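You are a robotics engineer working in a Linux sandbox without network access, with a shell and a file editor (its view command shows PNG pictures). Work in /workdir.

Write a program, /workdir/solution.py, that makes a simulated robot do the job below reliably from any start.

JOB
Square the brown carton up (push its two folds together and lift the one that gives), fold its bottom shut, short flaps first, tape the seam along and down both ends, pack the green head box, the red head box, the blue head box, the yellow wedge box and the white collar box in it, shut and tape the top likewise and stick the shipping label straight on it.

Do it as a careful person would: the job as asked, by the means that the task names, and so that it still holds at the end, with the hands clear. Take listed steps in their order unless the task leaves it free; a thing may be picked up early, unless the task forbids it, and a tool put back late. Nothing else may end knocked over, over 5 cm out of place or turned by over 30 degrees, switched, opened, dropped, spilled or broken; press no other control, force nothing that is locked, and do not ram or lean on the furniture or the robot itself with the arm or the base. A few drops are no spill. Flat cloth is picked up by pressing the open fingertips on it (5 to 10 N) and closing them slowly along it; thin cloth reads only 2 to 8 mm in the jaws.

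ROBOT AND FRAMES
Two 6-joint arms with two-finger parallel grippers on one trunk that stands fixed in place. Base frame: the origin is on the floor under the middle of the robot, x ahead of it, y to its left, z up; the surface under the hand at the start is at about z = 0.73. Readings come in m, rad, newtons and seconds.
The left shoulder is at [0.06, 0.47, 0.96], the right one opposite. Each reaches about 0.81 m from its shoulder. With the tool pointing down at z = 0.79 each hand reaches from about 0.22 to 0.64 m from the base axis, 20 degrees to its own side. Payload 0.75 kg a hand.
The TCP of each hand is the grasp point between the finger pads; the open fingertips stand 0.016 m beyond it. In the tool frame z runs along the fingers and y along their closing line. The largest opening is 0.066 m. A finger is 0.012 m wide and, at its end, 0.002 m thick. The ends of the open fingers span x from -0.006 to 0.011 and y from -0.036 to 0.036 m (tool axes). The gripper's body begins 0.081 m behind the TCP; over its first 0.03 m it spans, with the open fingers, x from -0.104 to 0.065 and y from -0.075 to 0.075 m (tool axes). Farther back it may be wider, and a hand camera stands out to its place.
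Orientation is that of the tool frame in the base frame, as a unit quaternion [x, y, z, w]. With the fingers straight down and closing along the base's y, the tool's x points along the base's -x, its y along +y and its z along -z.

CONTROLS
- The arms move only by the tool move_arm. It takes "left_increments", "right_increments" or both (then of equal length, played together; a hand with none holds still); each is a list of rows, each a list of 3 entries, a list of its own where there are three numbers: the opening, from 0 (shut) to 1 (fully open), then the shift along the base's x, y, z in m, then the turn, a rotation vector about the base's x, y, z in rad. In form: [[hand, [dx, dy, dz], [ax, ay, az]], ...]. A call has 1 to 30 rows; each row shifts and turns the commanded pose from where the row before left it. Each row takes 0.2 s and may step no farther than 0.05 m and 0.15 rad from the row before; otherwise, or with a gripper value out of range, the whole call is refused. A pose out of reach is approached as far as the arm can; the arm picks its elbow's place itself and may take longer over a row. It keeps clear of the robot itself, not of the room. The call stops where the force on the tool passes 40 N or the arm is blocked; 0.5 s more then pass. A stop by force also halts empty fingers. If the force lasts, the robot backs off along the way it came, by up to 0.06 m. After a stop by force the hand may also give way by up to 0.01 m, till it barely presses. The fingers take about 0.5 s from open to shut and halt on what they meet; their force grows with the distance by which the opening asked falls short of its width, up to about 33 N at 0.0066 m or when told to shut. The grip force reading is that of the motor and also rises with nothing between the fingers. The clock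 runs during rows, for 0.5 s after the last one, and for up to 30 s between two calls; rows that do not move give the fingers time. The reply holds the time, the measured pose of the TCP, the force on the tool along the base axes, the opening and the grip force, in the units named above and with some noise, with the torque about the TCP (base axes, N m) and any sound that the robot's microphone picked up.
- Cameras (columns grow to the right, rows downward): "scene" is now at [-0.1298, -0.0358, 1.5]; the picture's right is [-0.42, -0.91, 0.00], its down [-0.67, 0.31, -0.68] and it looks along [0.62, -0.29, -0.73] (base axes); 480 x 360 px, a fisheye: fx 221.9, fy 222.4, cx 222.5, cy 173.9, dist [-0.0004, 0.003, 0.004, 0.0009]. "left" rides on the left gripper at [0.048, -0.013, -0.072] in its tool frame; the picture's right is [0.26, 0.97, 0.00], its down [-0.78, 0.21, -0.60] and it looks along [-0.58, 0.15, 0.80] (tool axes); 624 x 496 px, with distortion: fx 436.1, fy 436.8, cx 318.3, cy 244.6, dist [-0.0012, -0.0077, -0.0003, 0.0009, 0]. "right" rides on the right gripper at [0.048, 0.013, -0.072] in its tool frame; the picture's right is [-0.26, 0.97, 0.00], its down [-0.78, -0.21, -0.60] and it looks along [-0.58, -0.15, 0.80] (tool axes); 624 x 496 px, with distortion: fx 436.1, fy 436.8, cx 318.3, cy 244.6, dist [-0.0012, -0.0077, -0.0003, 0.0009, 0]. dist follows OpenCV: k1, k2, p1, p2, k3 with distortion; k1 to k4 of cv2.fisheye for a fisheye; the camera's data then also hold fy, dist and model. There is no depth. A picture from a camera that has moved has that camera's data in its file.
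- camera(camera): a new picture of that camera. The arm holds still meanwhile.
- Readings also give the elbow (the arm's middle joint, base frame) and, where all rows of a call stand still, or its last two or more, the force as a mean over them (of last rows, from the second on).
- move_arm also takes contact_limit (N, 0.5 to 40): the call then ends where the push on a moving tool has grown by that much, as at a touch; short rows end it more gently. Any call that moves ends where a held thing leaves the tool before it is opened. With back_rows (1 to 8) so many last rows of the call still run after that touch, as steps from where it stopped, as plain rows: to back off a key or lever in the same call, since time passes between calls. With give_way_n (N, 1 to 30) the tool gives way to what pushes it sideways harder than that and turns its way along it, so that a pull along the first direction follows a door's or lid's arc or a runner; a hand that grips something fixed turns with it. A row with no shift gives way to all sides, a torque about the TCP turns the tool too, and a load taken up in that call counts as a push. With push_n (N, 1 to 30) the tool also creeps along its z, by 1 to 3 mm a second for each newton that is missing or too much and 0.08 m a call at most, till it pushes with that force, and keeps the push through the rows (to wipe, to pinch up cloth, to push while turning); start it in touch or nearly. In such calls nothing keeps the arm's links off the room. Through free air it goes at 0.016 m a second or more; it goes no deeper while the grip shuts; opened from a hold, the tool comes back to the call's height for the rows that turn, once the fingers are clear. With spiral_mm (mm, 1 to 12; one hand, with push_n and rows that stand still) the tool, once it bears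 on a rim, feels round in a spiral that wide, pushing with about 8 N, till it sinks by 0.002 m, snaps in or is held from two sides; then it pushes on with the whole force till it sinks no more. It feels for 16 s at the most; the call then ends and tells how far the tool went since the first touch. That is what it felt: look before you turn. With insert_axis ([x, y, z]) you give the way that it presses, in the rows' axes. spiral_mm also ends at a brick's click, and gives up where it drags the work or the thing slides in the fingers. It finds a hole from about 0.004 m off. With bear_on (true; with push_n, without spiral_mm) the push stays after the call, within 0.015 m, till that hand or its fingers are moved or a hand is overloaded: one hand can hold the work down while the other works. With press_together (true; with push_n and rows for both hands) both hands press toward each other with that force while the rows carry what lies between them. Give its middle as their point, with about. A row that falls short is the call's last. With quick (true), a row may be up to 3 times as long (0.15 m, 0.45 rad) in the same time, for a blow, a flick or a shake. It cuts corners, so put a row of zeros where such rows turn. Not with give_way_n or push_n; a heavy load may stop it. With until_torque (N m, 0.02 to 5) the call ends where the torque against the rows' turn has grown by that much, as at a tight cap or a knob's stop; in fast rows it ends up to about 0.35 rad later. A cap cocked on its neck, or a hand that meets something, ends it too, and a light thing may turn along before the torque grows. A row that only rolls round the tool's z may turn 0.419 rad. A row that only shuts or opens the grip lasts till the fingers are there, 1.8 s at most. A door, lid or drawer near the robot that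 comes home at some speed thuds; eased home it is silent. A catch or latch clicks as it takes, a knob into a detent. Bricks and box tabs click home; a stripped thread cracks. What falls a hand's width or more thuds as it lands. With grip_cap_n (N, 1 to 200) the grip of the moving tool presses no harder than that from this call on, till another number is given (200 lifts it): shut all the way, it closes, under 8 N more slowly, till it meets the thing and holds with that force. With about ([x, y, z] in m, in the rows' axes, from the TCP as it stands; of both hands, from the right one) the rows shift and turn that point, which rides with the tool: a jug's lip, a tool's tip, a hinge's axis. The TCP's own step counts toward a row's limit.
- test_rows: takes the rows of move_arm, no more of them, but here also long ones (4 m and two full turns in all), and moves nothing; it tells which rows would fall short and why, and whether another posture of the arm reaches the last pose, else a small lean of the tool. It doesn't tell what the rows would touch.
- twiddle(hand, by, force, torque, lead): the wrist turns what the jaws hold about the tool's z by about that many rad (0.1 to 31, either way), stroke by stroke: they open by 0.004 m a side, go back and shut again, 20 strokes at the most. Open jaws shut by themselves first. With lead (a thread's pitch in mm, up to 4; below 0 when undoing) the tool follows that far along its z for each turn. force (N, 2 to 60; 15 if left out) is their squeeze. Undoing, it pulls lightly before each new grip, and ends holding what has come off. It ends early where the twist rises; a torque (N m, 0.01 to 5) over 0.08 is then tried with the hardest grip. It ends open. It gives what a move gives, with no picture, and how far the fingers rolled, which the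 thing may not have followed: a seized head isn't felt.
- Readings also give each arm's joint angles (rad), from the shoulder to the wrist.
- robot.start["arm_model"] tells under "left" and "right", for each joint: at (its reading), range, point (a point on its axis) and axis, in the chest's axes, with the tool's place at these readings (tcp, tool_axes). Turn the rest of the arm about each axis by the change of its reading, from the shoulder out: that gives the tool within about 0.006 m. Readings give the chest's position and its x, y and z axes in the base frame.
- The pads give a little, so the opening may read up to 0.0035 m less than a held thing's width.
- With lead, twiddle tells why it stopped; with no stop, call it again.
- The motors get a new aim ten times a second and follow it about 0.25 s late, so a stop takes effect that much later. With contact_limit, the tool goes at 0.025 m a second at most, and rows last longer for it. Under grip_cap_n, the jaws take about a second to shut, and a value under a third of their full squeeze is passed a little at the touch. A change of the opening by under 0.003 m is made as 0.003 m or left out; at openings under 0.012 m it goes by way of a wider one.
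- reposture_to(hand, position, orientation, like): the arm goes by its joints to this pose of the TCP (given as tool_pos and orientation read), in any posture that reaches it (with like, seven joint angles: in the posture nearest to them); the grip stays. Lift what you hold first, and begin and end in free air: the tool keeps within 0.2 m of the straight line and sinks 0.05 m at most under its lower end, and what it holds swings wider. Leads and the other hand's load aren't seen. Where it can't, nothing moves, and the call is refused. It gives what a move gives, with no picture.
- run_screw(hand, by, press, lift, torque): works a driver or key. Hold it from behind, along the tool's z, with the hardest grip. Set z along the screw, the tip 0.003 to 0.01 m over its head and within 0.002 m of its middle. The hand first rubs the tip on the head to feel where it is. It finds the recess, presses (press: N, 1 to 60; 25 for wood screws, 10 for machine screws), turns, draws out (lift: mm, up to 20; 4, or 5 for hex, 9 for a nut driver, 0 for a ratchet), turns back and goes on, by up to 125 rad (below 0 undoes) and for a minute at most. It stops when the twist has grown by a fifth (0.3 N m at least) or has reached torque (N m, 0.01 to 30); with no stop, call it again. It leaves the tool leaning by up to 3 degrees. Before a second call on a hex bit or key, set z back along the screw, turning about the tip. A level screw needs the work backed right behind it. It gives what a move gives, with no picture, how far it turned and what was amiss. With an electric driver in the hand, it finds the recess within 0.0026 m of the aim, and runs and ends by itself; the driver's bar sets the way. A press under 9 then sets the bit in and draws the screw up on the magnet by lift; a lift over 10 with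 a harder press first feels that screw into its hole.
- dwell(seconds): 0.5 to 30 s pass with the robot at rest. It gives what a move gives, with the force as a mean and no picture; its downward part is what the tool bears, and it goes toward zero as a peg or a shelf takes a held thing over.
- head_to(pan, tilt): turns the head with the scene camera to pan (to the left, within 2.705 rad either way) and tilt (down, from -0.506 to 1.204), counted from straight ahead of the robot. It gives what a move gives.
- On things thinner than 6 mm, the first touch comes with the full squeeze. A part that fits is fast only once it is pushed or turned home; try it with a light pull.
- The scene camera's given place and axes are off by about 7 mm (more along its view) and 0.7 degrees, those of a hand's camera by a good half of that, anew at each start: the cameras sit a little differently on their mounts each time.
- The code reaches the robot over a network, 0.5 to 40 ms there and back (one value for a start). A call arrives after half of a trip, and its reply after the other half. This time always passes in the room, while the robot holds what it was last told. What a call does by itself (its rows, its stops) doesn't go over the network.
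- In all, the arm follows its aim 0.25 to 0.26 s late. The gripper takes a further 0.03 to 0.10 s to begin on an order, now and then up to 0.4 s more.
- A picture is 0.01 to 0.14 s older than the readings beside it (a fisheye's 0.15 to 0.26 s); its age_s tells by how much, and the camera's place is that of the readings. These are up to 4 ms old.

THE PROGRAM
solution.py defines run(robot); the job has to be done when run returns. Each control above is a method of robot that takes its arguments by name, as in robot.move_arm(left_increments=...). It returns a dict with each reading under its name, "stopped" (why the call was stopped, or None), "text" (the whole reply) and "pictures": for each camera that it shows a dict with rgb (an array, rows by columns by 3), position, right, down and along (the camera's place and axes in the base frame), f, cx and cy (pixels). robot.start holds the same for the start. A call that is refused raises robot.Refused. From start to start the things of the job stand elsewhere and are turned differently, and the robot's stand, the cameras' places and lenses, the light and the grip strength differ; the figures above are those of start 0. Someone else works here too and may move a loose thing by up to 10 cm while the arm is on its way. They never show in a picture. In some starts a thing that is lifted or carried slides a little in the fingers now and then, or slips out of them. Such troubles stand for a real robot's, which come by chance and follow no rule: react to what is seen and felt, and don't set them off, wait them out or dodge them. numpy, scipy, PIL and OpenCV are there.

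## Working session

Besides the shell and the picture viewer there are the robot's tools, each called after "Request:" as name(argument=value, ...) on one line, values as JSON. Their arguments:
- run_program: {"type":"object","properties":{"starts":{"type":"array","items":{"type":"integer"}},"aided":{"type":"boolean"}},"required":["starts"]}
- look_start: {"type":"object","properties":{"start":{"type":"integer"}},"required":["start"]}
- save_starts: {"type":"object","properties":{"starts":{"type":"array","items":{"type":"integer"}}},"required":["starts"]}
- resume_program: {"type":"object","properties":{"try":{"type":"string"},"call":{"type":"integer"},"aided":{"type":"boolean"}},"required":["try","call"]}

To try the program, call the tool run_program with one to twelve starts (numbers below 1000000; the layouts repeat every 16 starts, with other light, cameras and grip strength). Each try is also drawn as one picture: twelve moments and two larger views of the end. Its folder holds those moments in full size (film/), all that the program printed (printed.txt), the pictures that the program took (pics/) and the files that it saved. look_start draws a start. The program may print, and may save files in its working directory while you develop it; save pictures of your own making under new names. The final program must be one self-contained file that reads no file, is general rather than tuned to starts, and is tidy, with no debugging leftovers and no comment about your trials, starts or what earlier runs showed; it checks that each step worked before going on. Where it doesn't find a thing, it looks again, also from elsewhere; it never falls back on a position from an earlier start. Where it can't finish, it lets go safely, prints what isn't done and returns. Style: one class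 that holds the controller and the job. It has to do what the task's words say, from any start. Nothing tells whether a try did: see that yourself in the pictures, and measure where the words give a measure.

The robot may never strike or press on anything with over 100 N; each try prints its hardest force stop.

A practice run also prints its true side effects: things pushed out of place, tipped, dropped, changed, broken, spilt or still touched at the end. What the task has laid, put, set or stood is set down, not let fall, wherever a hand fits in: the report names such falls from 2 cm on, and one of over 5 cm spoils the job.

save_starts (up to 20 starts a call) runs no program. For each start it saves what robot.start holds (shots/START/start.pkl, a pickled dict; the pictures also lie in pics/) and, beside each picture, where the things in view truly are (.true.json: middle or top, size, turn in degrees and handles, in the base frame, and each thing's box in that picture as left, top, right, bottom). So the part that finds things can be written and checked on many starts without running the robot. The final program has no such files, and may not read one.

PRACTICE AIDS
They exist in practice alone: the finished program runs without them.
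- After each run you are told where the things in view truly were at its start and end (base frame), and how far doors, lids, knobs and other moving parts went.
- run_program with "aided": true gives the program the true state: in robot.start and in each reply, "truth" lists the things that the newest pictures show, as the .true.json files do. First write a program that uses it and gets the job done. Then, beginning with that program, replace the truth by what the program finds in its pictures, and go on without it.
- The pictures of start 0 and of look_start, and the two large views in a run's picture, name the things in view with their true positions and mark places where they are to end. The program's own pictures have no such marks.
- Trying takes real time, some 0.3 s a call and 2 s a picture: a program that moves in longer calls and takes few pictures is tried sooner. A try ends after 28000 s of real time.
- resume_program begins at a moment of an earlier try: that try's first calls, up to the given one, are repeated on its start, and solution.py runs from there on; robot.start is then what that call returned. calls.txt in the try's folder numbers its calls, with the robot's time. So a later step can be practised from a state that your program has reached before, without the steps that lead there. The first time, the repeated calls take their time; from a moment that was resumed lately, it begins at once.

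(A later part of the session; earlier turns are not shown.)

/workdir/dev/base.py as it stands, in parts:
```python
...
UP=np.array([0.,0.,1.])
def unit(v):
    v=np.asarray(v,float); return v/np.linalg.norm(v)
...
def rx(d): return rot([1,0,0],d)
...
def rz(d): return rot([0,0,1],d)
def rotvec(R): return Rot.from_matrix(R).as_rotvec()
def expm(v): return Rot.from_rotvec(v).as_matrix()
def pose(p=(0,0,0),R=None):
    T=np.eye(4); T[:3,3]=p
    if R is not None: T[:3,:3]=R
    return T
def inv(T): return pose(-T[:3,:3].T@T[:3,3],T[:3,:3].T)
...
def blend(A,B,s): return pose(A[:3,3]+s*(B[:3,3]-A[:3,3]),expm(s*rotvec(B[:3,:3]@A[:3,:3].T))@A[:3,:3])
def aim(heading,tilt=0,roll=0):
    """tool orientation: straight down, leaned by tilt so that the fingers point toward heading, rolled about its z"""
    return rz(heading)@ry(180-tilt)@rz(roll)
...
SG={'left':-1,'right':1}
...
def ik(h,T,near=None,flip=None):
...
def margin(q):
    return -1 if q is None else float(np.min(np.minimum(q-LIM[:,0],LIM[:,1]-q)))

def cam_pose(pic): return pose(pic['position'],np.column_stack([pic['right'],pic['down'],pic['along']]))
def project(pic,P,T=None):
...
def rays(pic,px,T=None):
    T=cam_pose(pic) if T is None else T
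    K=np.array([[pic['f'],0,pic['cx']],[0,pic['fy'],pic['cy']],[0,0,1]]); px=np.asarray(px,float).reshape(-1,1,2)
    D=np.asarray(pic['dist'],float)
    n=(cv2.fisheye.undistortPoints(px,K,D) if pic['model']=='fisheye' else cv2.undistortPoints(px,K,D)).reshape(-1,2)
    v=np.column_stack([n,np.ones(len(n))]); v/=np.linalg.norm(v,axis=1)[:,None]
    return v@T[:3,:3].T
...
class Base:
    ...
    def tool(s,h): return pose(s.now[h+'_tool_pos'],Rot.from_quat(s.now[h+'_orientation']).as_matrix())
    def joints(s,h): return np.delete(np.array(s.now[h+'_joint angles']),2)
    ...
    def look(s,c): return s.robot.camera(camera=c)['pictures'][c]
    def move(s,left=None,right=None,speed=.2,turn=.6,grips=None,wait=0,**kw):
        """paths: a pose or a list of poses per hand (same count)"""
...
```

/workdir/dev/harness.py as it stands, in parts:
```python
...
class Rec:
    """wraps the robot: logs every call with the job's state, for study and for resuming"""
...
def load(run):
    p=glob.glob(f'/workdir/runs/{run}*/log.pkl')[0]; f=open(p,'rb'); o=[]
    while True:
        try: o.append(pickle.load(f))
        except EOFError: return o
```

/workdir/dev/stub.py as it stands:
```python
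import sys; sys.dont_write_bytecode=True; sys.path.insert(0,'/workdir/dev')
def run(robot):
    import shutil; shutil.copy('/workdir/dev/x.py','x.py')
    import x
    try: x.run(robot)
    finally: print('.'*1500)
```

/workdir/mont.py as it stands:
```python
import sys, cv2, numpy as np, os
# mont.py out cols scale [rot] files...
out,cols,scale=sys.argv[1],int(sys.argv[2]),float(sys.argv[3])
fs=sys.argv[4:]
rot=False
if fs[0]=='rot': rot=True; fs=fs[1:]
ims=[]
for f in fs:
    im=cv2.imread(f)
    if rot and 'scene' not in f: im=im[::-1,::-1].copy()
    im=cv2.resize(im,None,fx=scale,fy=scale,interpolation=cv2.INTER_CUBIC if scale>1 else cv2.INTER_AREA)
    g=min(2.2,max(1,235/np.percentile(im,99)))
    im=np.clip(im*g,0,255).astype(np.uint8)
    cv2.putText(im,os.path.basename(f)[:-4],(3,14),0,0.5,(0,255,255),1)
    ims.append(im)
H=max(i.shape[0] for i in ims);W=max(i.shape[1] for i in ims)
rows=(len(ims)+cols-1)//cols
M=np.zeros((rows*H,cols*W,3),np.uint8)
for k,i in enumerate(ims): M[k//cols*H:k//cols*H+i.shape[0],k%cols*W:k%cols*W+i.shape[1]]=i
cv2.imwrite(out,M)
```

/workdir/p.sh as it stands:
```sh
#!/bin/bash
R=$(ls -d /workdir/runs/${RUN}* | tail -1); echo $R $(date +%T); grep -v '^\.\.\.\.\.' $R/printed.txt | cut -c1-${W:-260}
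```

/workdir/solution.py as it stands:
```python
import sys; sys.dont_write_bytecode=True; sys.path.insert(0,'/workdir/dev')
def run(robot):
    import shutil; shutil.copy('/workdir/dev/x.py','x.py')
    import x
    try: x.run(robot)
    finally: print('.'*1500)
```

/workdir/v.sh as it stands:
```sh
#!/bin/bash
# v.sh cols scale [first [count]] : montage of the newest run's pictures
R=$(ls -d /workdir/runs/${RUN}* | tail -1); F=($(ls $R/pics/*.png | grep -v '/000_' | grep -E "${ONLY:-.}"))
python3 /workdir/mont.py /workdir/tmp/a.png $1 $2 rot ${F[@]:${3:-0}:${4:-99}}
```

View /workdir/tmp/a.png

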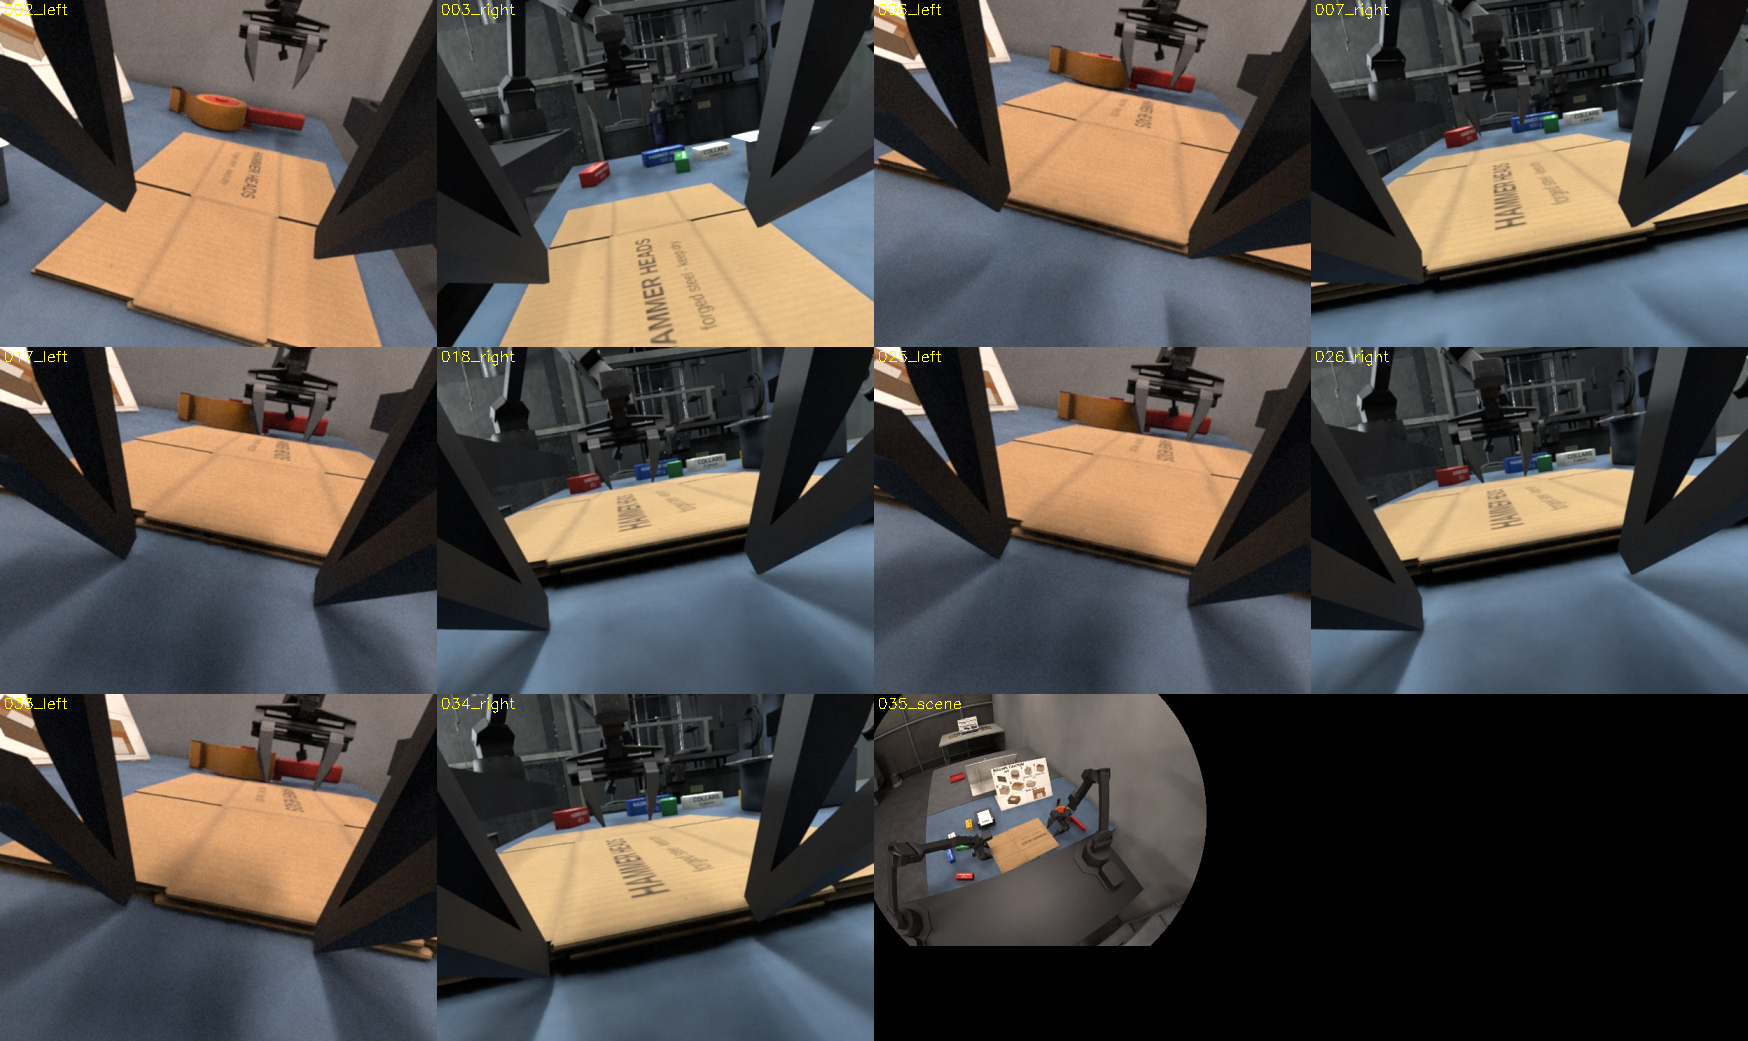

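```bash
cd /workdir; sed -i "s/print('.'\*1500)/print('.'*1300)/" solution.py dev/stub.py; cat > dev/x.py <<'E'
from base import *
from harness import *
def run(robot):
    R=Rec(robot); J=Base(R); rng=np.random.default_rng(1)
    C=np.array([.355,-.215,.74])
    def ok(h,A,B,q):
        for s in np.linspace(0,1,25):
            T=blend(A,B,s); n=ik(h,T,q)
            if margin(n)<.12 or np.abs(n-q).max()>.35 or abs(n[4])<.2 or T[2,3]<.86 or T[0,3]<.24 or T[0,3]>.55 or (T[2,3]-.2*T[2,2])<.93: return None
            q=n
        return q
    for h in ('right','left'):
        o='left' if h=='right' else 'right'
        J.move(**{o:pose([.32,-SG[o]*.55,1.0],aim(0))})
        Tc=inv(J.tool(h))@cam_pose(J.look(h))
        q=J.joints(h); n=0
        for k in range(200000):
            d=unit(rng.normal(size=3)); 
            if d[2]>-.5: continue
            p=C-d*rng.uniform(.3,.5)+rng.normal(size=3)*.03; r=unit(np.cross(rng.normal(size=3),d))
            T=pose(p,np.column_stack([r,np.cross(d,r),d]))@inv(Tc)
            if margin(ik(h,T,q))<.12 or np.linalg.norm(rotvec(T[:3,:3]@J.cmd[h][:3,:3].T))>1.3 or (h=='left' and T[1,3]<-.15): continue
            q2=ok(h,J.cmd[h],T,q)
            if q2 is None: continue
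            J.move(**{h:T},speed=.22,turn=.7); q=J.joints(h); J.look(h); n+=1
            if n>=(26 if h=='right' else 16): break
        print(h,n,k)
        J.move(**{h:pose([.35,-SG[h]*.3,1.0],aim(0))})
    J.look('scene')
E
```

```text
(no output)
```

Request:
run_program(starts=[0,12])

```text
start 0: the program ran to its end; ended at 90 s after 91 calls; force stops 0; side effects: none; picture: runs/006_start0/film.png
truly, at the start (base frame, m): brown carton middle [0.355, -0.14, 0.732], turned -90.0 degrees; green head box middle [0.464, 0.138, 0.745], turned -101.0 degrees; brown carton inside top [0.313, -0.14, 0.808], turned -90.0 degrees; red head box middle [0.269, 0.167, 0.746], turned -108.0 degrees; blue head box middle [0.437, 0.229, 0.747], turned -171.0 degrees; yellow wedge box middle [0.625, 0.069, 0.745], turned 177.0 degrees; white collar box middle [0.55, 0.196, 0.744], turned 10.0 degrees; shipping label middle [0.585, -0.045, 0.805], turned -90.0 degrees; brown carton left wall middle [0.355, -0.105, 0.738], turned to 2.0 degrees (shut 90.0, open 0.0); brown carton left bottom flap middle [0.273, -0.105, 0.738], turned to 0.0 degrees (shut 90.0, open 0.0); brown carton front bottom flap middle [0.269, -0.14, 0.732], turned to 0.0 degrees (shut 90.0, open 0.0); brown carton left top flap middle [0.437, -0.105, 0.738], turned to 0.0 degrees (shut 90.0, open 0.0); brown carton back bottom flap middle [0.269, -0.29, 0.741], turned to 0.0 degrees (shut 90.0, open 0.0); brown carton back wall middle [0.355, -0.29, 0.741], turned to 178.0 degrees (shut 90.0, open 0.0); brown carton front top flap middle [0.441, -0.14, 0.732], turned to 0.0 degrees (shut 90.0, open 0.0); brown carton back top flap middle [0.441, -0.29, 0.741], turned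 to 0.0 degrees (shut 90.0, open 0.0)
truly, at the end (base frame, m): brown carton middle [0.355, -0.14, 0.732], turned -90.0 degrees; green head box middle [0.464, 0.138, 0.745], turned -101.0 degrees; brown carton inside top [0.313, -0.14, 0.808], turned -90.0 degrees; red head box middle [0.269, 0.167, 0.746], turned -108.0 degrees; blue head box middle [0.437, 0.229, 0.747], turned -171.0 degrees; yellow wedge box middle [0.625, 0.069, 0.745], turned 177.0 degrees; shipping label middle [0.585, -0.045, 0.805], turned -90.0 degrees; brown carton left bottom flap middle [0.273, -0.105, 0.738], turned to 0.0 degrees (shut 90.0, open 0.0); brown carton left wall middle [0.355, -0.105, 0.738], turned to 2.0 degrees (shut 90.0, open 0.0); red tape gun middle [0.409, -0.551, 0.759], turned 10.0 degrees; brown carton front bottom flap middle [0.269, -0.14, 0.732], turned to 0.0 degrees (shut 90.0, open 0.0); brown carton left top flap middle [0.437, -0.105, 0.738], turned to 0.0 degrees (shut 90.0, open 0.0); brown carton front top flap middle [0.441, -0.14, 0.732], turned to 0.0 degrees (shut 90.0, open 0.0); brown carton right wall middle [0.355, -0.325, 0.734], turned to 2.0 degrees (shut 90.0, open 0.0); label feeder middle [0.611, -0.045, 0.767], turned -90.0 degrees; brown carton back wall middle [0.355, -0.29, 0.741], turned to 178.0 degrees (shut 90.0, open 0.0)
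truly, parts that move: brown carton left wall turns from 90 (shut) to 0 (open) degrees: 2 at the start, 2 to 2 on the way, 2 at the end; brown carton left bottom flap turns from 90 (shut) to 0 (open) degrees: 0 at the start, 0 to 0 on the way, 0 at the end; brown carton front bottom flap turns from 90 (shut) to 0 (open) degrees: 0 at the start, 0 to 0 on the way, 0 at the end; brown carton left top flap turns from 90 (shut) to 0 (open) degrees: 0 at the start, 0 to 0 on the way, 0 at the end; brown carton back bottom flap turns from 90 (shut) to 0 (open) degrees: 0 at the start, 0 to 0 on the way, 0 at the end; brown carton back wall turns from 90 (shut) to 0 (open) degrees: 178 at the start, 178 to 178 on the way, 178 at the end; brown carton front top flap turns from 90 (shut) to 0 (open) degrees: 0 at the start, 0 to 0 on the way, 0 at the end; brown carton back top flap turns from 90 (shut) to 0 (open) degrees: 0 at the start, 0 to 0 on the way, 0 at the end
right 26 1665
   [74] left hand out of reach, approached as far as the arm can: row 9 (row 9: the arm would meet the robot's body; short by 0.017 m and 0.087 rad)
   [82] left hand out of reach, approached as far as the arm can: row 6 (row 6: the arm is stretched; short by 0.015 m and 0.087 rad)
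left 16 1776
   [90] left hand out of reach, approached as far as the arm can: row 9 (row 9: the arm can't take that pose from this posture; short by 0.016 m and 0.105 rad)
....................................................................................................................................................................................................................................................................................................................................................................................................................................................................................................................................................................................................................................................................................................................................................................................................................................................................................................................................................................................................................................................................................................................................................................................................................................................................................................................................................

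start 12: the program ran to its end; ended at 91 s after 91 calls; force stops 0; side effects: none; picture: runs/006_start12/film.png
truly, at the start (base frame, m): brown carton middle [0.355, -0.14, 0.732], turned -90.0 degrees; green head box middle [0.278, 0.0, 0.745], turned -12.0 degrees; brown carton inside top [0.313, -0.14, 0.808], turned -90.0 degrees; red head box middle [0.368, 0.174, 0.746], turned 99.0 degrees; blue head box middle [0.568, 0.139, 0.747], turned 100.0 degrees; yellow wedge box middle [0.274, 0.204, 0.745], turned 20.0 degrees; white collar box middle [0.412, 0.286, 0.744], turned 45.0 degrees; shipping label middle [0.585, -0.045, 0.805], turned -90.0 degrees; brown carton left wall middle [0.355, -0.105, 0.738], turned to 2.0 degrees (shut 90.0, open 0.0); brown carton back wall middle [0.355, -0.29, 0.741], turned to 178.0 degrees (shut 90.0, open 0.0); brown carton front top flap middle [0.441, -0.14, 0.732], turned to 0.0 degrees (shut 90.0, open 0.0); brown carton left top flap middle [0.437, -0.105, 0.738], turned to 0.0 degrees (shut 90.0, open 0.0); brown carton back top flap middle [0.441, -0.29, 0.741], turned to 0.0 degrees (shut 90.0, open 0.0); brown carton front bottom flap middle [0.269, -0.14, 0.732], turned to 0.0 degrees (shut 90.0, open 0.0); brown carton left bottom flap middle [0.273, -0.105, 0.738], turned to 0.0 degrees (shut 90.0, open 0.0); brown carton back bottom flap middle [0.269, -0.29, 0.741], turned to 0.0 degrees (shut 90.0, open 0.0)
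truly, at the end (base frame, m): brown carton middle [0.355, -0.14, 0.732], turned -90.0 degrees; green head box middle [0.278, 0.0, 0.745], turned -12.0 degrees; brown carton inside top [0.313, -0.14, 0.808], turned -90.0 degrees; red head box middle [0.368, 0.174, 0.746], turned 99.0 degrees; blue head box middle [0.568, 0.139, 0.747], turned 100.0 degrees; yellow wedge box middle [0.274, 0.204, 0.745], turned 20.0 degrees; white collar box middle [0.412, 0.286, 0.744], turned 45.0 degrees; shipping label middle [0.585, -0.045, 0.805], turned -90.0 degrees; brown carton left bottom flap middle [0.273, -0.105, 0.738], turned to 0.0 degrees (shut 90.0, open 0.0); brown carton left wall middle [0.355, -0.105, 0.738], turned to 2.0 degrees (shut 90.0, open 0.0); red tape gun middle [0.409, -0.551, 0.759], turned 10.0 degrees; brown carton front bottom flap middle [0.269, -0.14, 0.732], turned to 0.0 degrees (shut 90.0, open 0.0); brown carton left top flap middle [0.437, -0.105, 0.738], turned to 0.0 degrees (shut 90.0, open 0.0); brown carton front top flap middle [0.441, -0.14, 0.732], turned to 0.0 degrees (shut 90.0, open 0.0); brown carton right wall middle [0.355, -0.325, 0.734], turned to 2.0 degrees (shut 90.0, open 0.0); label feeder middle [0.611, -0.045, 0.767], turned -90.0 degrees
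truly, parts that move: brown carton left wall turns from 90 (shut) to 0 (open) degrees: 2 at the start, 2 to 2 on the way, 2 at the end; brown carton back wall turns from 90 (shut) to 0 (open) degrees: 178 at the start, 178 to 178 on the way, 178 at the end; brown carton front top flap turns from 90 (shut) to 0 (open) degrees: 0 at the start, 0 to 0 on the way, 0 at the end; brown carton left top flap turns from 90 (shut) to 0 (open) degrees: 0 at the start, 0 to 0 on the way, 0 at the end; brown carton back top flap turns from 90 (shut) to 0 (open) degrees: 0 at the start, 0 to 0 on the way, 0 at the end; brown carton front bottom flap turns from 90 (shut) to 0 (open) degrees: 0 at the start, 0 to 0 on the way, 0 at the end; brown carton left bottom flap turns from 90 (shut) to 0 (open) degrees: 0 at the start, 0 to 0 on the way, 0 at the end; brown carton back bottom flap turns from 90 (shut) to 0 (open) degrees: 0 at the start, 0 to 0 on the way, 0 at the end
right 26 1665
   [74] left hand out of reach, approached as far as the arm can: row 9 (row 9: the arm would meet the robot's body; short by 0.016 m and 0.07 rad)
   [82] left hand out of reach, approached as far as the arm can: row 6 (row 6: the arm is stretched; short by 0.008 m and 0.035 rad)
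left 16 1776
   [90] left hand out of reach, approached as far as the arm can: row 9 (row 9: the arm can't take that pose from this posture; short by 0.012 m and 0.087 rad)
....................................................................................................................................................................................................................................................................................................................................................................................................................................................................................................................................................................................................................................................................................................................................................................................................................................................................................................................................................................................................................................................................................................................................................................................................................................................................................................................................................
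```

```bash
cd /workdir; ./p.sh; ls -la --time-style=full-iso runs/00[67]*/{solution.py,printed.txt}; RUN=006 ./v.sh 9 0.33
```

```text
/workdir/runs/006_start12 09:29:12
right 26 1665
   [74] left hand out of reach, approached as far as the arm can: row 9 (row 9: the arm would meet the robot's body; short by 0.016 m and 0.07 rad)
   [82] left hand out of reach, approached as far as the arm can: row 6 (row 6: the arm is stretched; short by 0.008 m and 0.035 rad)
left 16 1776
   [90] left hand out of reach, approached as far as the arm can: row 9 (row 9: the arm can't take that pose from this posture; short by 0.012 m and 0.087 rad)
-rw-r--r-- 1 agent agent 1771 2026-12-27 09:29:00.431524298 +0000 runs/006_start0/printed.txt
-rw-r--r-- 1 agent agent  215 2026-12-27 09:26:27.366789041 +0000 runs/006_start0/solution.py
-rw-r--r-- 1 agent agent 1770 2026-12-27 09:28:57.587524425 +0000 runs/006_start12/printed.txt
-rw-r--r-- 1 agent agent  215 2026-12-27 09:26:26.759632075 +0000 runs/006_start12/solution.py
```

View /workdir/tmp/a.png

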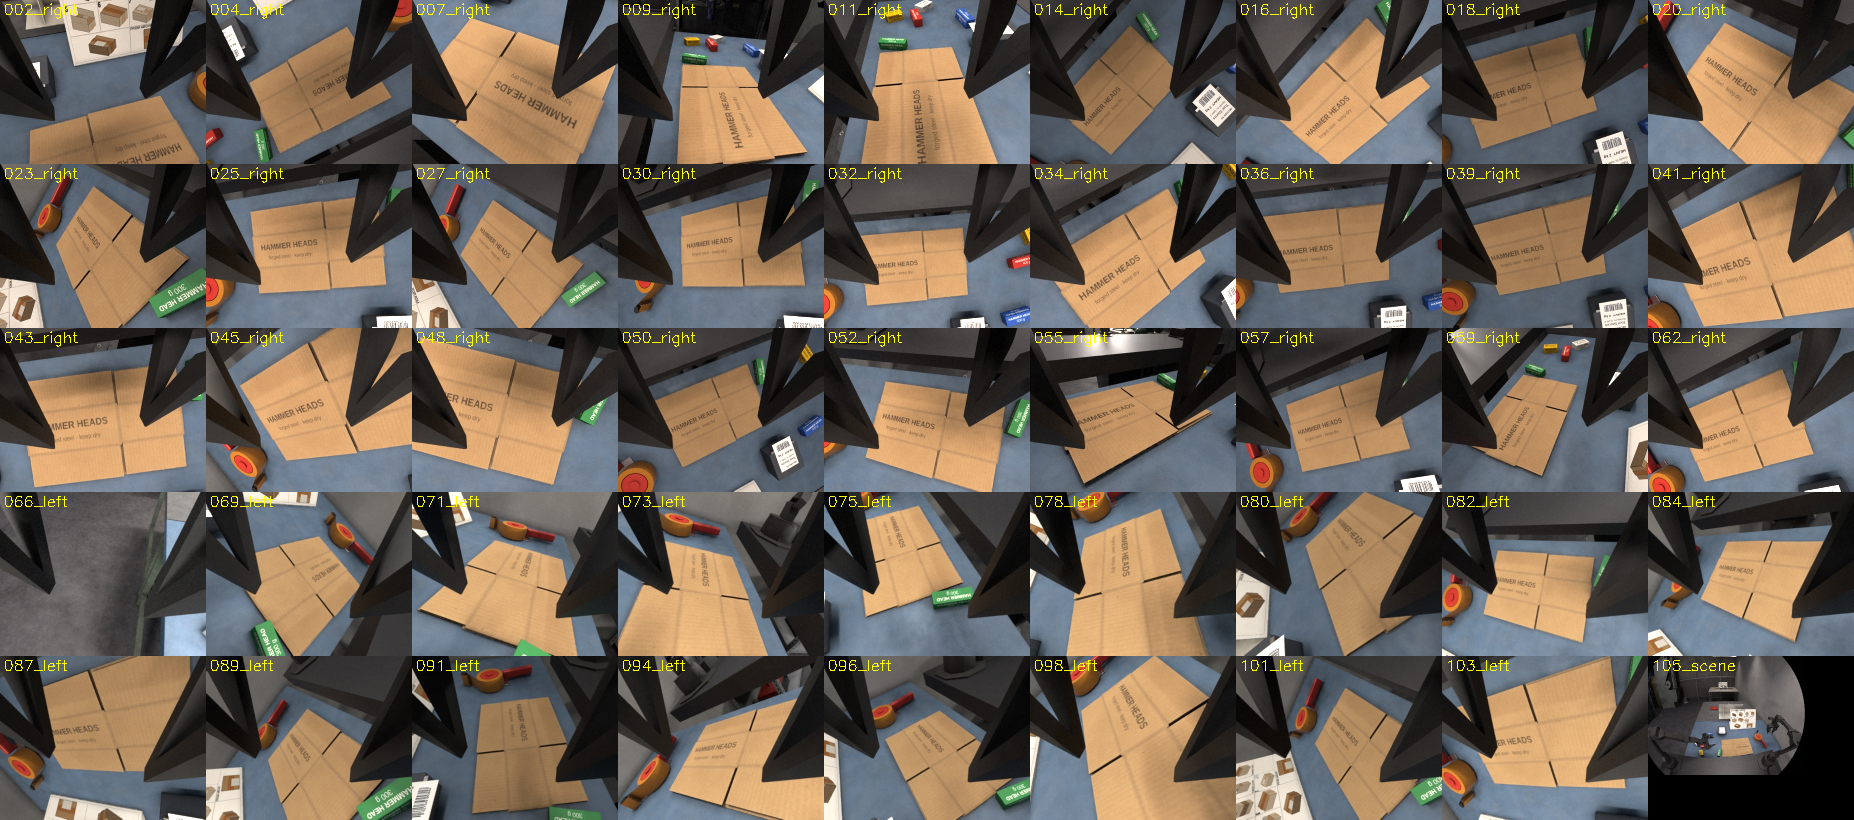

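```bash
cd /workdir/dev; cat > vis.py <<'E'
from base import *
from scipy.ndimage import map_coordinates
LEN,WID,HGT,FLAP,THK=.22,.15,.096,.076,.003
FLAPS=[w+e for e in 'bt' for w in 'frbl']
def carton(shear=90.,flaps=None):
    """slabs (name, pose, half sizes) in the carton's frame: x toward the left wall, y toward the back wall, z toward the top; origin in the middle"""
    a=np.radians(shear); d=np.array([-np.cos(a),np.sin(a),0])*WID; x=np.array([LEN,0,0])
    fr=-(x+d)/2; ring=[fr+x,fr,fr+d,fr+d+x]
    out=[]
    for k,w in enumerate('frbl'):
        A,B=ring[k],ring[(k+1)%4]; t=unit(B-A); n=np.cross(UP,t); L=np.linalg.norm(B-A)
        Tw=pose((A+B)/2+n*THK/2,np.column_stack([t,n,UP])); h=HGT/2-(.004 if k%2 else 0)
        out.append((w,Tw,np.array([L/2,THK/2,h])))
        for e,s in (('b',-1),('t',1)):
            ang=(flaps or {}).get(w+e,0.)
            out.append((w+e,Tw@pose([0,0,s*h],rx(s*ang))@pose([0,0,s*FLAP/2]),np.array([L/2-.003,THK/2,FLAP/2])))
    return out
def lying(x,y,yaw,shear,table=.73):
    """pose of a carton lying on its front wall, whose middle is at x, y; yaw is the heading of its top"""
    R=rz(yaw)@np.array([[0,0,1],[1,0,0],[0,1,0.]]); a=np.radians(shear)
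    return pose(np.array([x,y,table+THK+.0003])+R@[-np.cos(a)*WID/2,np.sin(a)*WID/2,0],R)
def placed(T,slabs): return [(n,T@S,h) for n,S,h in slabs]
def cast(o,v,slabs):
    """first hit of rays: distance, slab, face normal"""
    best=np.full(len(v),np.inf); idx=np.full(len(v),-1); nrm=np.zeros((len(v),3))
    for k,(_,T,h) in enumerate(slabs):
        R=T[:3,:3]; p=(o-T[:3,3])@R; d=v@R; d=np.where(np.abs(d)<1e-9,1e-9,d)
        a=(-h*np.sign(d)-p)/d; b=(h*np.sign(d)-p)/d; t=a.max(1); m=(t<=b.min(1))&(t>0)&(t<best)
        ax=a.argmax(1)[m]; best[m]=t[m]; idx[m]=k; nrm[m]=-R.T[ax]*np.sign(d[m,ax])[:,None]
    return best,idx,nrm
def edge_samples(slabs,step):
    K,P,D=[],[],[]
    for k,(_,T,h) in enumerate(slabs):
        for ax in range(3):
            n=int(2*h[ax]/step)
            if n<1: continue
            for s1 in (-1,1):
                for s2 in (-1,1):
                    p=np.zeros((n,3)); p[:,ax]=((np.arange(n)+.5)/n*2-1)*h[ax]; p[:,(ax+1)%3]=s1*h[(ax+1)%3]; p[:,(ax+2)%3]=s2*h[(ax+2)%3]
                    K+= [k]*n; P.append(p); D.append(np.tile(np.eye(3)[ax],(n,1)))
    return np.array(K),np.vstack(P),np.vstack(D)
def world(slabs,K,P):
    T=np.array([s[1] for s in slabs])[K]; return np.einsum('nij,nj->ni',T[:,:3,:3],P)+T[:,:3,3]
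def draw(pic,slabs,T=None,scale=1,im=None,col=(0,255,0)):
    T=cam_pose(pic) if T is None else T
    if im is None:
        im=pic['rgb'][:,:,::-1]; im=cv2.resize(np.clip(im*min(2.2,max(1,235/np.percentile(im,99))),0,255).astype(np.uint8),None,fx=scale,fy=scale,interpolation=cv2.INTER_CUBIC)
    K,P,D=edge_samples(slabs,.003); W=world(slabs,K,P); v=W-T[:3,3]; r=np.linalg.norm(v,axis=1)
    ok=(cast(T[:3,3],v/r[:,None],slabs)[0]>r-.001)&(v@T[:3,2]>.01)
    for u in (project(pic,W[ok],T)+.5)*scale-.5:
        if 0<=u[0]<im.shape[1]-1 and 0<=u[1]<im.shape[0]-1: im[int(round(u[1])),int(round(u[0]))]=col
    return im
E
cat > ../tmp/t.py <<'E'
import sys; sys.path.insert(0,'/workdir/dev')
from vis import *; from harness import *
L=load('006_start0'); P=[p for c in L for p in c[3]['pictures'].values()]
S=placed(lying(.355,-.14,0,2),carton(2))
a=[draw(P[i],S) for i in (3,12,30)]
b=[]
for i in (3,12,30):
    f=cv2.GaussianBlur(P[i]['rgb'].astype(np.float32),(0,0),.7)+6; g=np.log(f[...,0]/f[...,2]); b.append(cv2.applyColorMap(np.clip(128+g*128,0,255).astype(np.uint8),cv2.COLORMAP_JET))
cv2.imwrite('/workdir/tmp/a.png',np.vstack([np.hstack(a),np.hstack(b)]))
E
python3 ../tmp/t.py
```

```text
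(no output)
```

View /workdir/tmp/a.png

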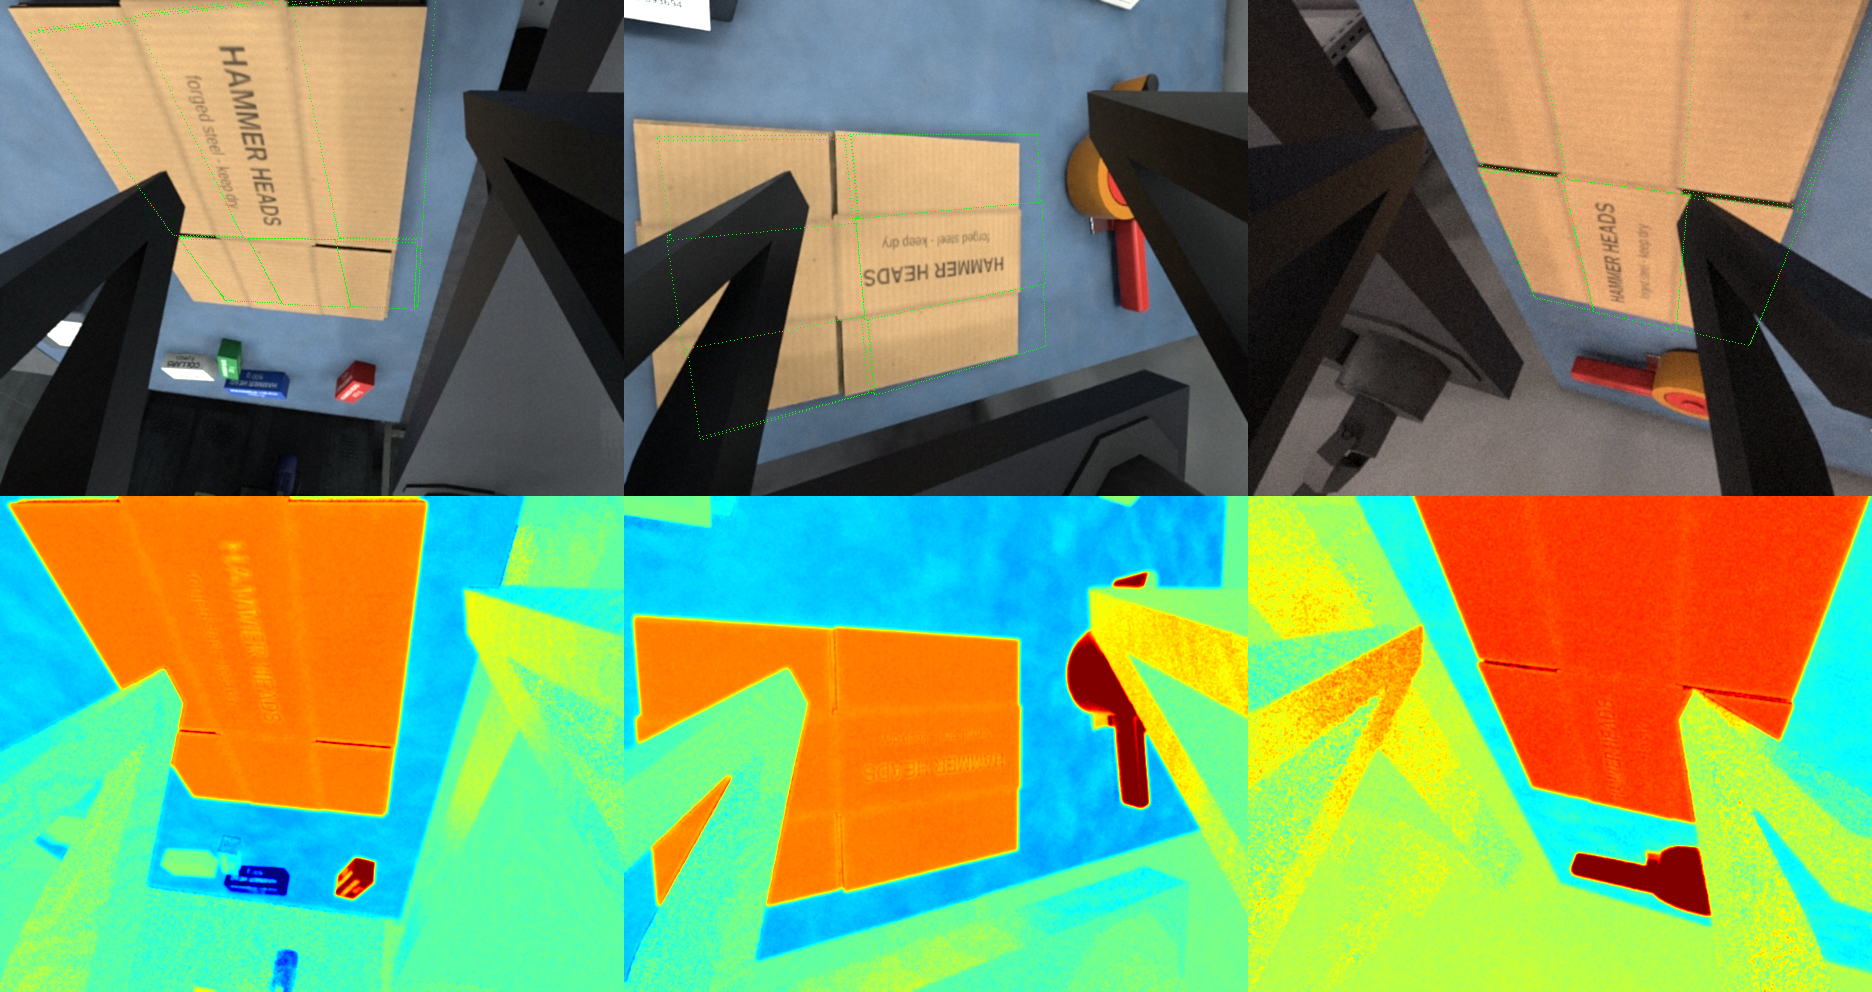

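```bash
cd /workdir/dev; cat >> vis.py <<'E'
def chroma(pic):
    f=cv2.GaussianBlur(pic['rgb'].astype(np.float32),(0,0),.7)+6
    return np.log(f[...,0]/f[...,2]),np.log(f[...,1]/np.sqrt(f[...,0]*f[...,2])),f.sum(2)/3-6
def outline(pic,T,slabs,step,blind=None):
    """samples on the silhouette: slab, local point, pixel, outward normal"""
    K,P,D=edge_samples(slabs,step); W=world(slabs,K,P); o=T[:3,3]
    u=project(pic,W,T); t=project(pic,world(slabs,K,P+D*.001),T)-u; n=t[:,::-1]*[1,-1]/(np.linalg.norm(t,axis=1)[:,None]+1e-9)
    H,Wd=pic['rgb'].shape[:2]
    m=(u[:,0]>3)&(u[:,0]<Wd-4)&(u[:,1]>3)&(u[:,1]<H-4)&((W-o)@T[:3,2]>.02)
    K,P,u,n=K[m],P[m],u[m],n[m]
    if not len(K): return K,P,u,n
    hit=[cast(o,rays(pic,u+n*s,T),slabs)[1]>=0 for s in (.3,-.3,3,-3)]
    m=(hit[0]!=hit[1])&(hit[2]==hit[0])&(hit[3]==hit[1]); n=np.where(hit[0][:,None],-n,n)
    return K[m],P[m],u[m],n[m]
def seek(prob,blind,u,n,R):
    s=np.arange(-R-3,R+3.01,.5); X=u[:,None]+n[:,None]*s[None,:,None]
    pr=map_coordinates(prob,[X[...,1],X[...,0]],order=1,mode='nearest'); b=map_coordinates(blind,[X[...,1],X[...,0]],order=0,cval=1,mode='constant')>0
    c=np.cumsum(np.pad(pr,((0,0),(1,0))),1); cb=np.cumsum(np.pad(b,((0,0),(1,0))),1); w=6
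    i=np.arange(w,len(s)-w)
    g=((c[:,i]-c[:,i-w])-(c[:,i+w+1]-c[:,i+1]))/w; g[cb[:,i+w+1]-cb[:,i-w]>0]=0
    j=(g*(1-.3*np.abs(s[i])/R)).argmax(1); r=np.arange(len(u)); ok=g[r,j]>.45
    k=i[j]; hi,lo=pr[r,k-w],pr[r,k+w]
    off=s[k-w]-.25+((c[r,k+w+1]-c[r,k-w])-lo*(2*w+1))/np.maximum(hi-lo,.2)*.5
    return off,ok
def nudge(T,x): return T@pose(x[:3],expm(x[3:6]))
def fit(views,model,x0,sigma,radii=(40,25,14,8,5,3),step=.006):
    """views: (pic, prob, blind); model(x) -> camera poses, slabs"""
    x=np.array(x0,float); sigma=np.asarray(sigma,float)
    for R in radii:
        Ts,S=model(x); obs=[]
        for (pic,prob,blind),T in zip(views,Ts):
            K,P,u,n=outline(pic,T,S,step); off,ok=seek(prob,blind,u,n,R)
            obs.append((K[ok],P[ok],(u+n*off[:,None])[ok],n[ok]))
        def res(x):
            Ts,S=model(x)
            return np.concatenate([((project(v[0],world(S,K,P),T)-u)*n).sum(1) for v,T,(K,P,u,n) in zip(views,Ts,obs)])
        for it in range(3):
            r=res(x); Jm=np.column_stack([(res(x+np.eye(len(x))[i]*sigma[i]*1e-3)-r)/1e-3 for i in range(len(x))])
            c=max(R/3,1.); w=1/(1+(r/c)**2)**2/(c*2)**2
            A=Jm.T@(Jm*w[:,None])+np.eye(len(x)); x=x-sigma*np.linalg.solve(A,Jm.T@(w*r)+(x-x0)/sigma)
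    r=res(x); return x,r,np.linalg.inv(A)*np.outer(sigma,sigma)
E
cat > ../tmp/t.py <<'E'
import sys,time; sys.path.insert(0,'/workdir/dev')
from vis import *; from harness import *
S=placed(lying(.355,-.14,0,2),carton(2)); out={}
for run in ('006_start0','006_start12'):
    L=load(run)
    for h in HANDS:
        rec=[]
        for c in L:
            if c[1]=='move_arm': now=c[3]
            if h in c[3]['pictures']: rec.append((c[3]['pictures'][h],now))
        mx=np.percentile([chroma(p)[2]/np.percentile(chroma(p)[2],90) for p,_ in rec],90,axis=0)
        blind=cv2.dilate((mx<.42).astype(np.uint8),np.ones((7,7)))
        o=[]
        for p,now in rec[1:]:
            a,b,l=chroma(p); m=(a>.3)&(l>50)&(blind==0); a0=np.median(a[m]); 
            prob=np.clip((a-(a0-.9))/.9,0,1)*(np.abs(b-np.median(b[m]))<.25)*(a<a0+.45)
            T0=cam_pose(p); t=time.time()
            x,r,C=fit([(p,prob,blind)],lambda x:([nudge(T0,x)],S),np.zeros(6),[.02]*3+[.08]*3,radii=(60,40,25,14,8,5,3))
            q=np.delete(np.array(now[h+'_joint angles']),2); T=nudge(T0,x); Tt=pose(now[h+'_tool_pos'],Rot.from_quat(now[h+'_orientation']).as_matrix()); Tc=inv(Tt)@T0
            E=inv(Tt)@T@inv(Tc)
            if run=='006_start0': print(h[0],len(r),f'{np.median(abs(r)):.2f}',q.round(2),(E[:3,3]*1000).round(),np.degrees(rotvec(E[:3,:3])).round(1),(np.sqrt(np.diag(C))[3:]*57).round(1),round(time.time()-t,1))
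            o.append(dict(q=q,T=T,T0=T0,C=C,n=len(r),r=np.median(abs(r)),Tt=Tt,F=now[h+'_wrist_force']))
        out[run,h]=o
pickle.dump(out,open('/workdir/tmp/cal.pkl','wb'))
E
python3 ../tmp/t.py
```

```text
l 170 0.11 [ 0.82  0.48  1.38  0.6   1.27 -0.42] [ 5.  2. -5.] [-0.2 -0.8  0. ] [0.3 0.1 0.2] 0.3
l 156 0.17 [ 0.86  0.56  1.45  0.46  0.92 -0.96] [ 4.  2. -7.] [ 0.1 -0.6  0. ] [0.1 0.2 0.2] 0.3
l 118 0.06 [ 0.8   1.04  0.42  0.47  1.71 -1.08] [ 3.  3. -6.] [-0.2 -0.5  0. ] [0.3 0.3 0.4] 0.2
l 144 0.11 [ 0.96  0.48  1.17 -0.07  1.46 -1.22] [ 4.  1. -7.] [-0.2 -0.8 -0.1] [0.2 0.5 0.2] 0.3
l 117 0.07 [ 1.32  0.86  0.75 -0.37  1.46 -0.56] [ 5.  2. -6.] [-0.  -0.8  0.1] [0.2 0.3 0.2] 0.2
l 161 0.18 [ 1.1   0.6   1.38 -0.56  0.75 -0.79] [ 6.  2. -6.] [ 0.  -0.9  0.2] [0.2 0.2 0.2] 0.2
l 227 0.16 [ 1.16  0.51  0.84 -0.36  1.34 -1.98] [ 2.  5. -8.] [0.2 0.1 0.5] [1.  0.3 0.3] 0.3
l 224 0.18 [ 0.87  0.44  1.29  0.03  0.79 -2.06] [ 5.  1. -6.] [ 0.1 -0.5  0.5] [0.4 0.2 0.3] 0.3
l 92 0.06 [ 1.51  0.72  1.51 -1.69  1.03 -0.83] [ 6.  1. -5.] [-0.2 -1.1 -0. ] [1.  0.2 0.6] 0.3
l 147 0.11 [ 1.3   0.25  1.85 -0.86  0.6  -0.48] [ 5.  1. -5.] [-0.2 -0.6  0.5] [0.2 0.3 0.3] 0.2
l 183 0.22 [ 0.99  0.84  0.49 -0.02  1.72 -0.95] [ 5.  3. -7.] [-0.3 -0.6  0.2] [0.2 0.3 0.2] 0.3
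l 145 0.10 [ 0.77  0.89  0.87  0.6   0.88 -2.51] [ 6.  3. -4.] [ 0.3 -0.8  0.2] [0.2 0.3 0.2] 0.2
l 207 0.15 [ 0.86  0.89  0.32  0.08  1.63 -1.52] [ 5.  2. -5.] [-0.3 -0.7  0.3] [0.4 0.2 0.3] 0.3
l 92 0.06 [ 1.22  0.87  0.92 -0.47  1.07 -0.82] [ 4.  3. -7.] [-0.1 -0.7  0.2] [0.3 0.4 0.3] 0.2
l 230 0.11 [ 1.45  0.33  1.64 -1.03  0.98 -0.48] [ 4.  3. -4.] [ 0.2 -0.9  0. ] [0.2 0.3 0.2] 0.3
l 182 0.10 [ 1.44  0.61  1.59 -1.57  0.82 -0.94] [ 6.  1. -6.] [-0.2 -0.9  0.1] [0.3 0.1 0.1] 0.3
r 167 0.08 [0.49 0.05 1.52 0.49 1.75 0.71] [-9. -5.  2.] [ 1.4 -1.3 -4.1] [0.4 0.4 0.1] 0.3
r 111 0.10 [ 0.49  0.09  1.96  0.14  1.38 -0.4 ] [-5. -3.  1.] [ 1.6  0.4 -4.5] [0.4 0.2 0.2] 0.3
r 186 0.09 [-0.2  -0.53  2.56  0.39  1.03 -2.08] [-4.  2.  3.] [-1.   0.9 -5.2] [0.1 0.2 0.3] 0.3
r 126 0.08 [ 0.31 -0.1   2.01  0.02  1.26 -1.44] [-2.  0.  2.] [ 0.2  1.  -5. ] [0.2 0.3 0.2] 0.2
r 156 0.10 [ 1.2   0.32  1.11 -0.78  1.97 -1.59] [-1.  2.  1.] [ 0.6  0.8 -3.7] [0.7 0.7 0.2] 0.3
r 219 0.11 [ 1.37  0.38  1.44 -0.75  1.89 -1.29] [ 0. -2. -1.] [ 1.   0.8 -4. ] [0.4 0.2 0.1] 0.3
r 139 0.07 [ 1.13 -0.03  1.72 -0.72  1.35 -1.84] [-2.  3.  1.] [ 0.1  0.9 -4.5] [0.5 0.3 0.1] 0.3
r 120 0.09 [ 1.03  0.1   1.82 -0.51  1.   -2.85] [-5.  2. -1.] [-0.9  0.3 -5.2] [0.4 0.4 0.1] 0.2
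r 214 0.07 [ 1.44  0.61  1.34 -0.83  1.42 -2.78] [-4.  2. -2.] [-1.3  0.6 -4.8] [0.1 0.3 0.2] 0.3
r 164 0.10 [ 1.09  0.02  1.72 -0.74  1.34 -2.11] [-3.  2. -0.] [-0.1  1.1 -4.7] [0.4 0.4 0.1] 0.3
r 232 0.13 [ 1.46  0.34  1.4  -0.76  1.46 -2.69] [-4.  2. -1.] [-1.1  0.6 -4.6] [0.2 0.3 0.2] 0.3
r 168 0.17 [ 1.05  0.61  0.84 -0.72  1.8  -2.54] [-5.  1. -2.] [-1.2  1.  -4. ] [0.4 0.3 0.2] 0.3
r 214 0.07 [ 1.25 -0.17  1.58 -0.68  1.55 -2.1 ] [-2.  6.  2.] [ 0.2  0.8 -4.3] [0.9 0.4 0.1] 0.3
r 186 0.12 [ 1.24 -0.32  2.28 -0.8   1.23 -1.2 ] [-2. -2.  1.] [ 1.   0.7 -5. ] [0.3 0.3 0.1] 0.3
r 236 0.09 [ 1.45 -0.17  1.99 -0.97  1.42 -1.64] [-3.  1.  1.] [ 0.7  1.  -4.4] [0.5 0.3 0.1] 0.3
r 219 0.09 [ 1.51  0.01  1.85 -0.98  1.6  -1.53] [-3.  1.  1.] [ 0.9  1.3 -4.2] [0.4 0.3 0.1] 0.3
r 126 0.11 [ 1.34  0.52  1.62 -0.88  1.54 -1.57] [-1. -1. -2.] [ 0.5  1.4 -4.5] [0.3 0.2 0.1] 0.2
r 153 0.11 [ 1.13 -0.08  2.1  -0.8   1.05 -1.78] [-3.  0. -0.] [ 0.2  1.  -5.1] [0.3 0.2 0.1] 0.3
r 129 0.04 [ 1.38  0.61  1.58 -1.01  1.73 -1.52] [-2. -1. -1.] [ 0.7  1.5 -4. ] [0.3 0.3 0.2] 0.2
r 124 0.13 [ 1.12  0.01  2.06 -0.84  0.79 -2.04] [-4.  1. -0.] [ 0.1  0.6 -5.4] [0.5 0.4 0.1] 0.3
r 225 0.10 [ 1.21 -0.38  1.82 -0.77  1.56 -1.75] [-4.  2.  3.] [ 0.5  1.1 -4.3] [0.4 0.6 0.1] 0.3
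r 160 0.14 [ 1.07  0.11  1.53 -0.54  1.38 -2.56] [-5.  3. -0.] [-0.9  0.7 -4.6] [0.5 0.4 0.2] 0.3
r 156 0.07 [ 0.1   0.7   1.1   0.24  1.57 -2.72] [-6.  0.  1.] [-1.9  0.3 -4.5] [0.2 0.1 0.1] 0.3
r 168 0.13 [ 1.17  0.51  0.85 -0.75  1.94 -2.27] [-4.  2. -1.] [-0.4  1.  -3.8] [0.5 0.3 0.2] 0.3
r 184 0.09 [ 0.08  0.48  0.95  0.    1.83 -2.15] [-6.  0.  3.] [-1.1  1.  -3.9] [0.3 0.2 0.2] 0.3
r 245 0.13 [ 1.36  0.53  1.1  -0.83  1.86 -1.86] [-2.  1. -1.] [ 0.2  1.  -4. ] [0.4 0.2 0.1] 0.3
```

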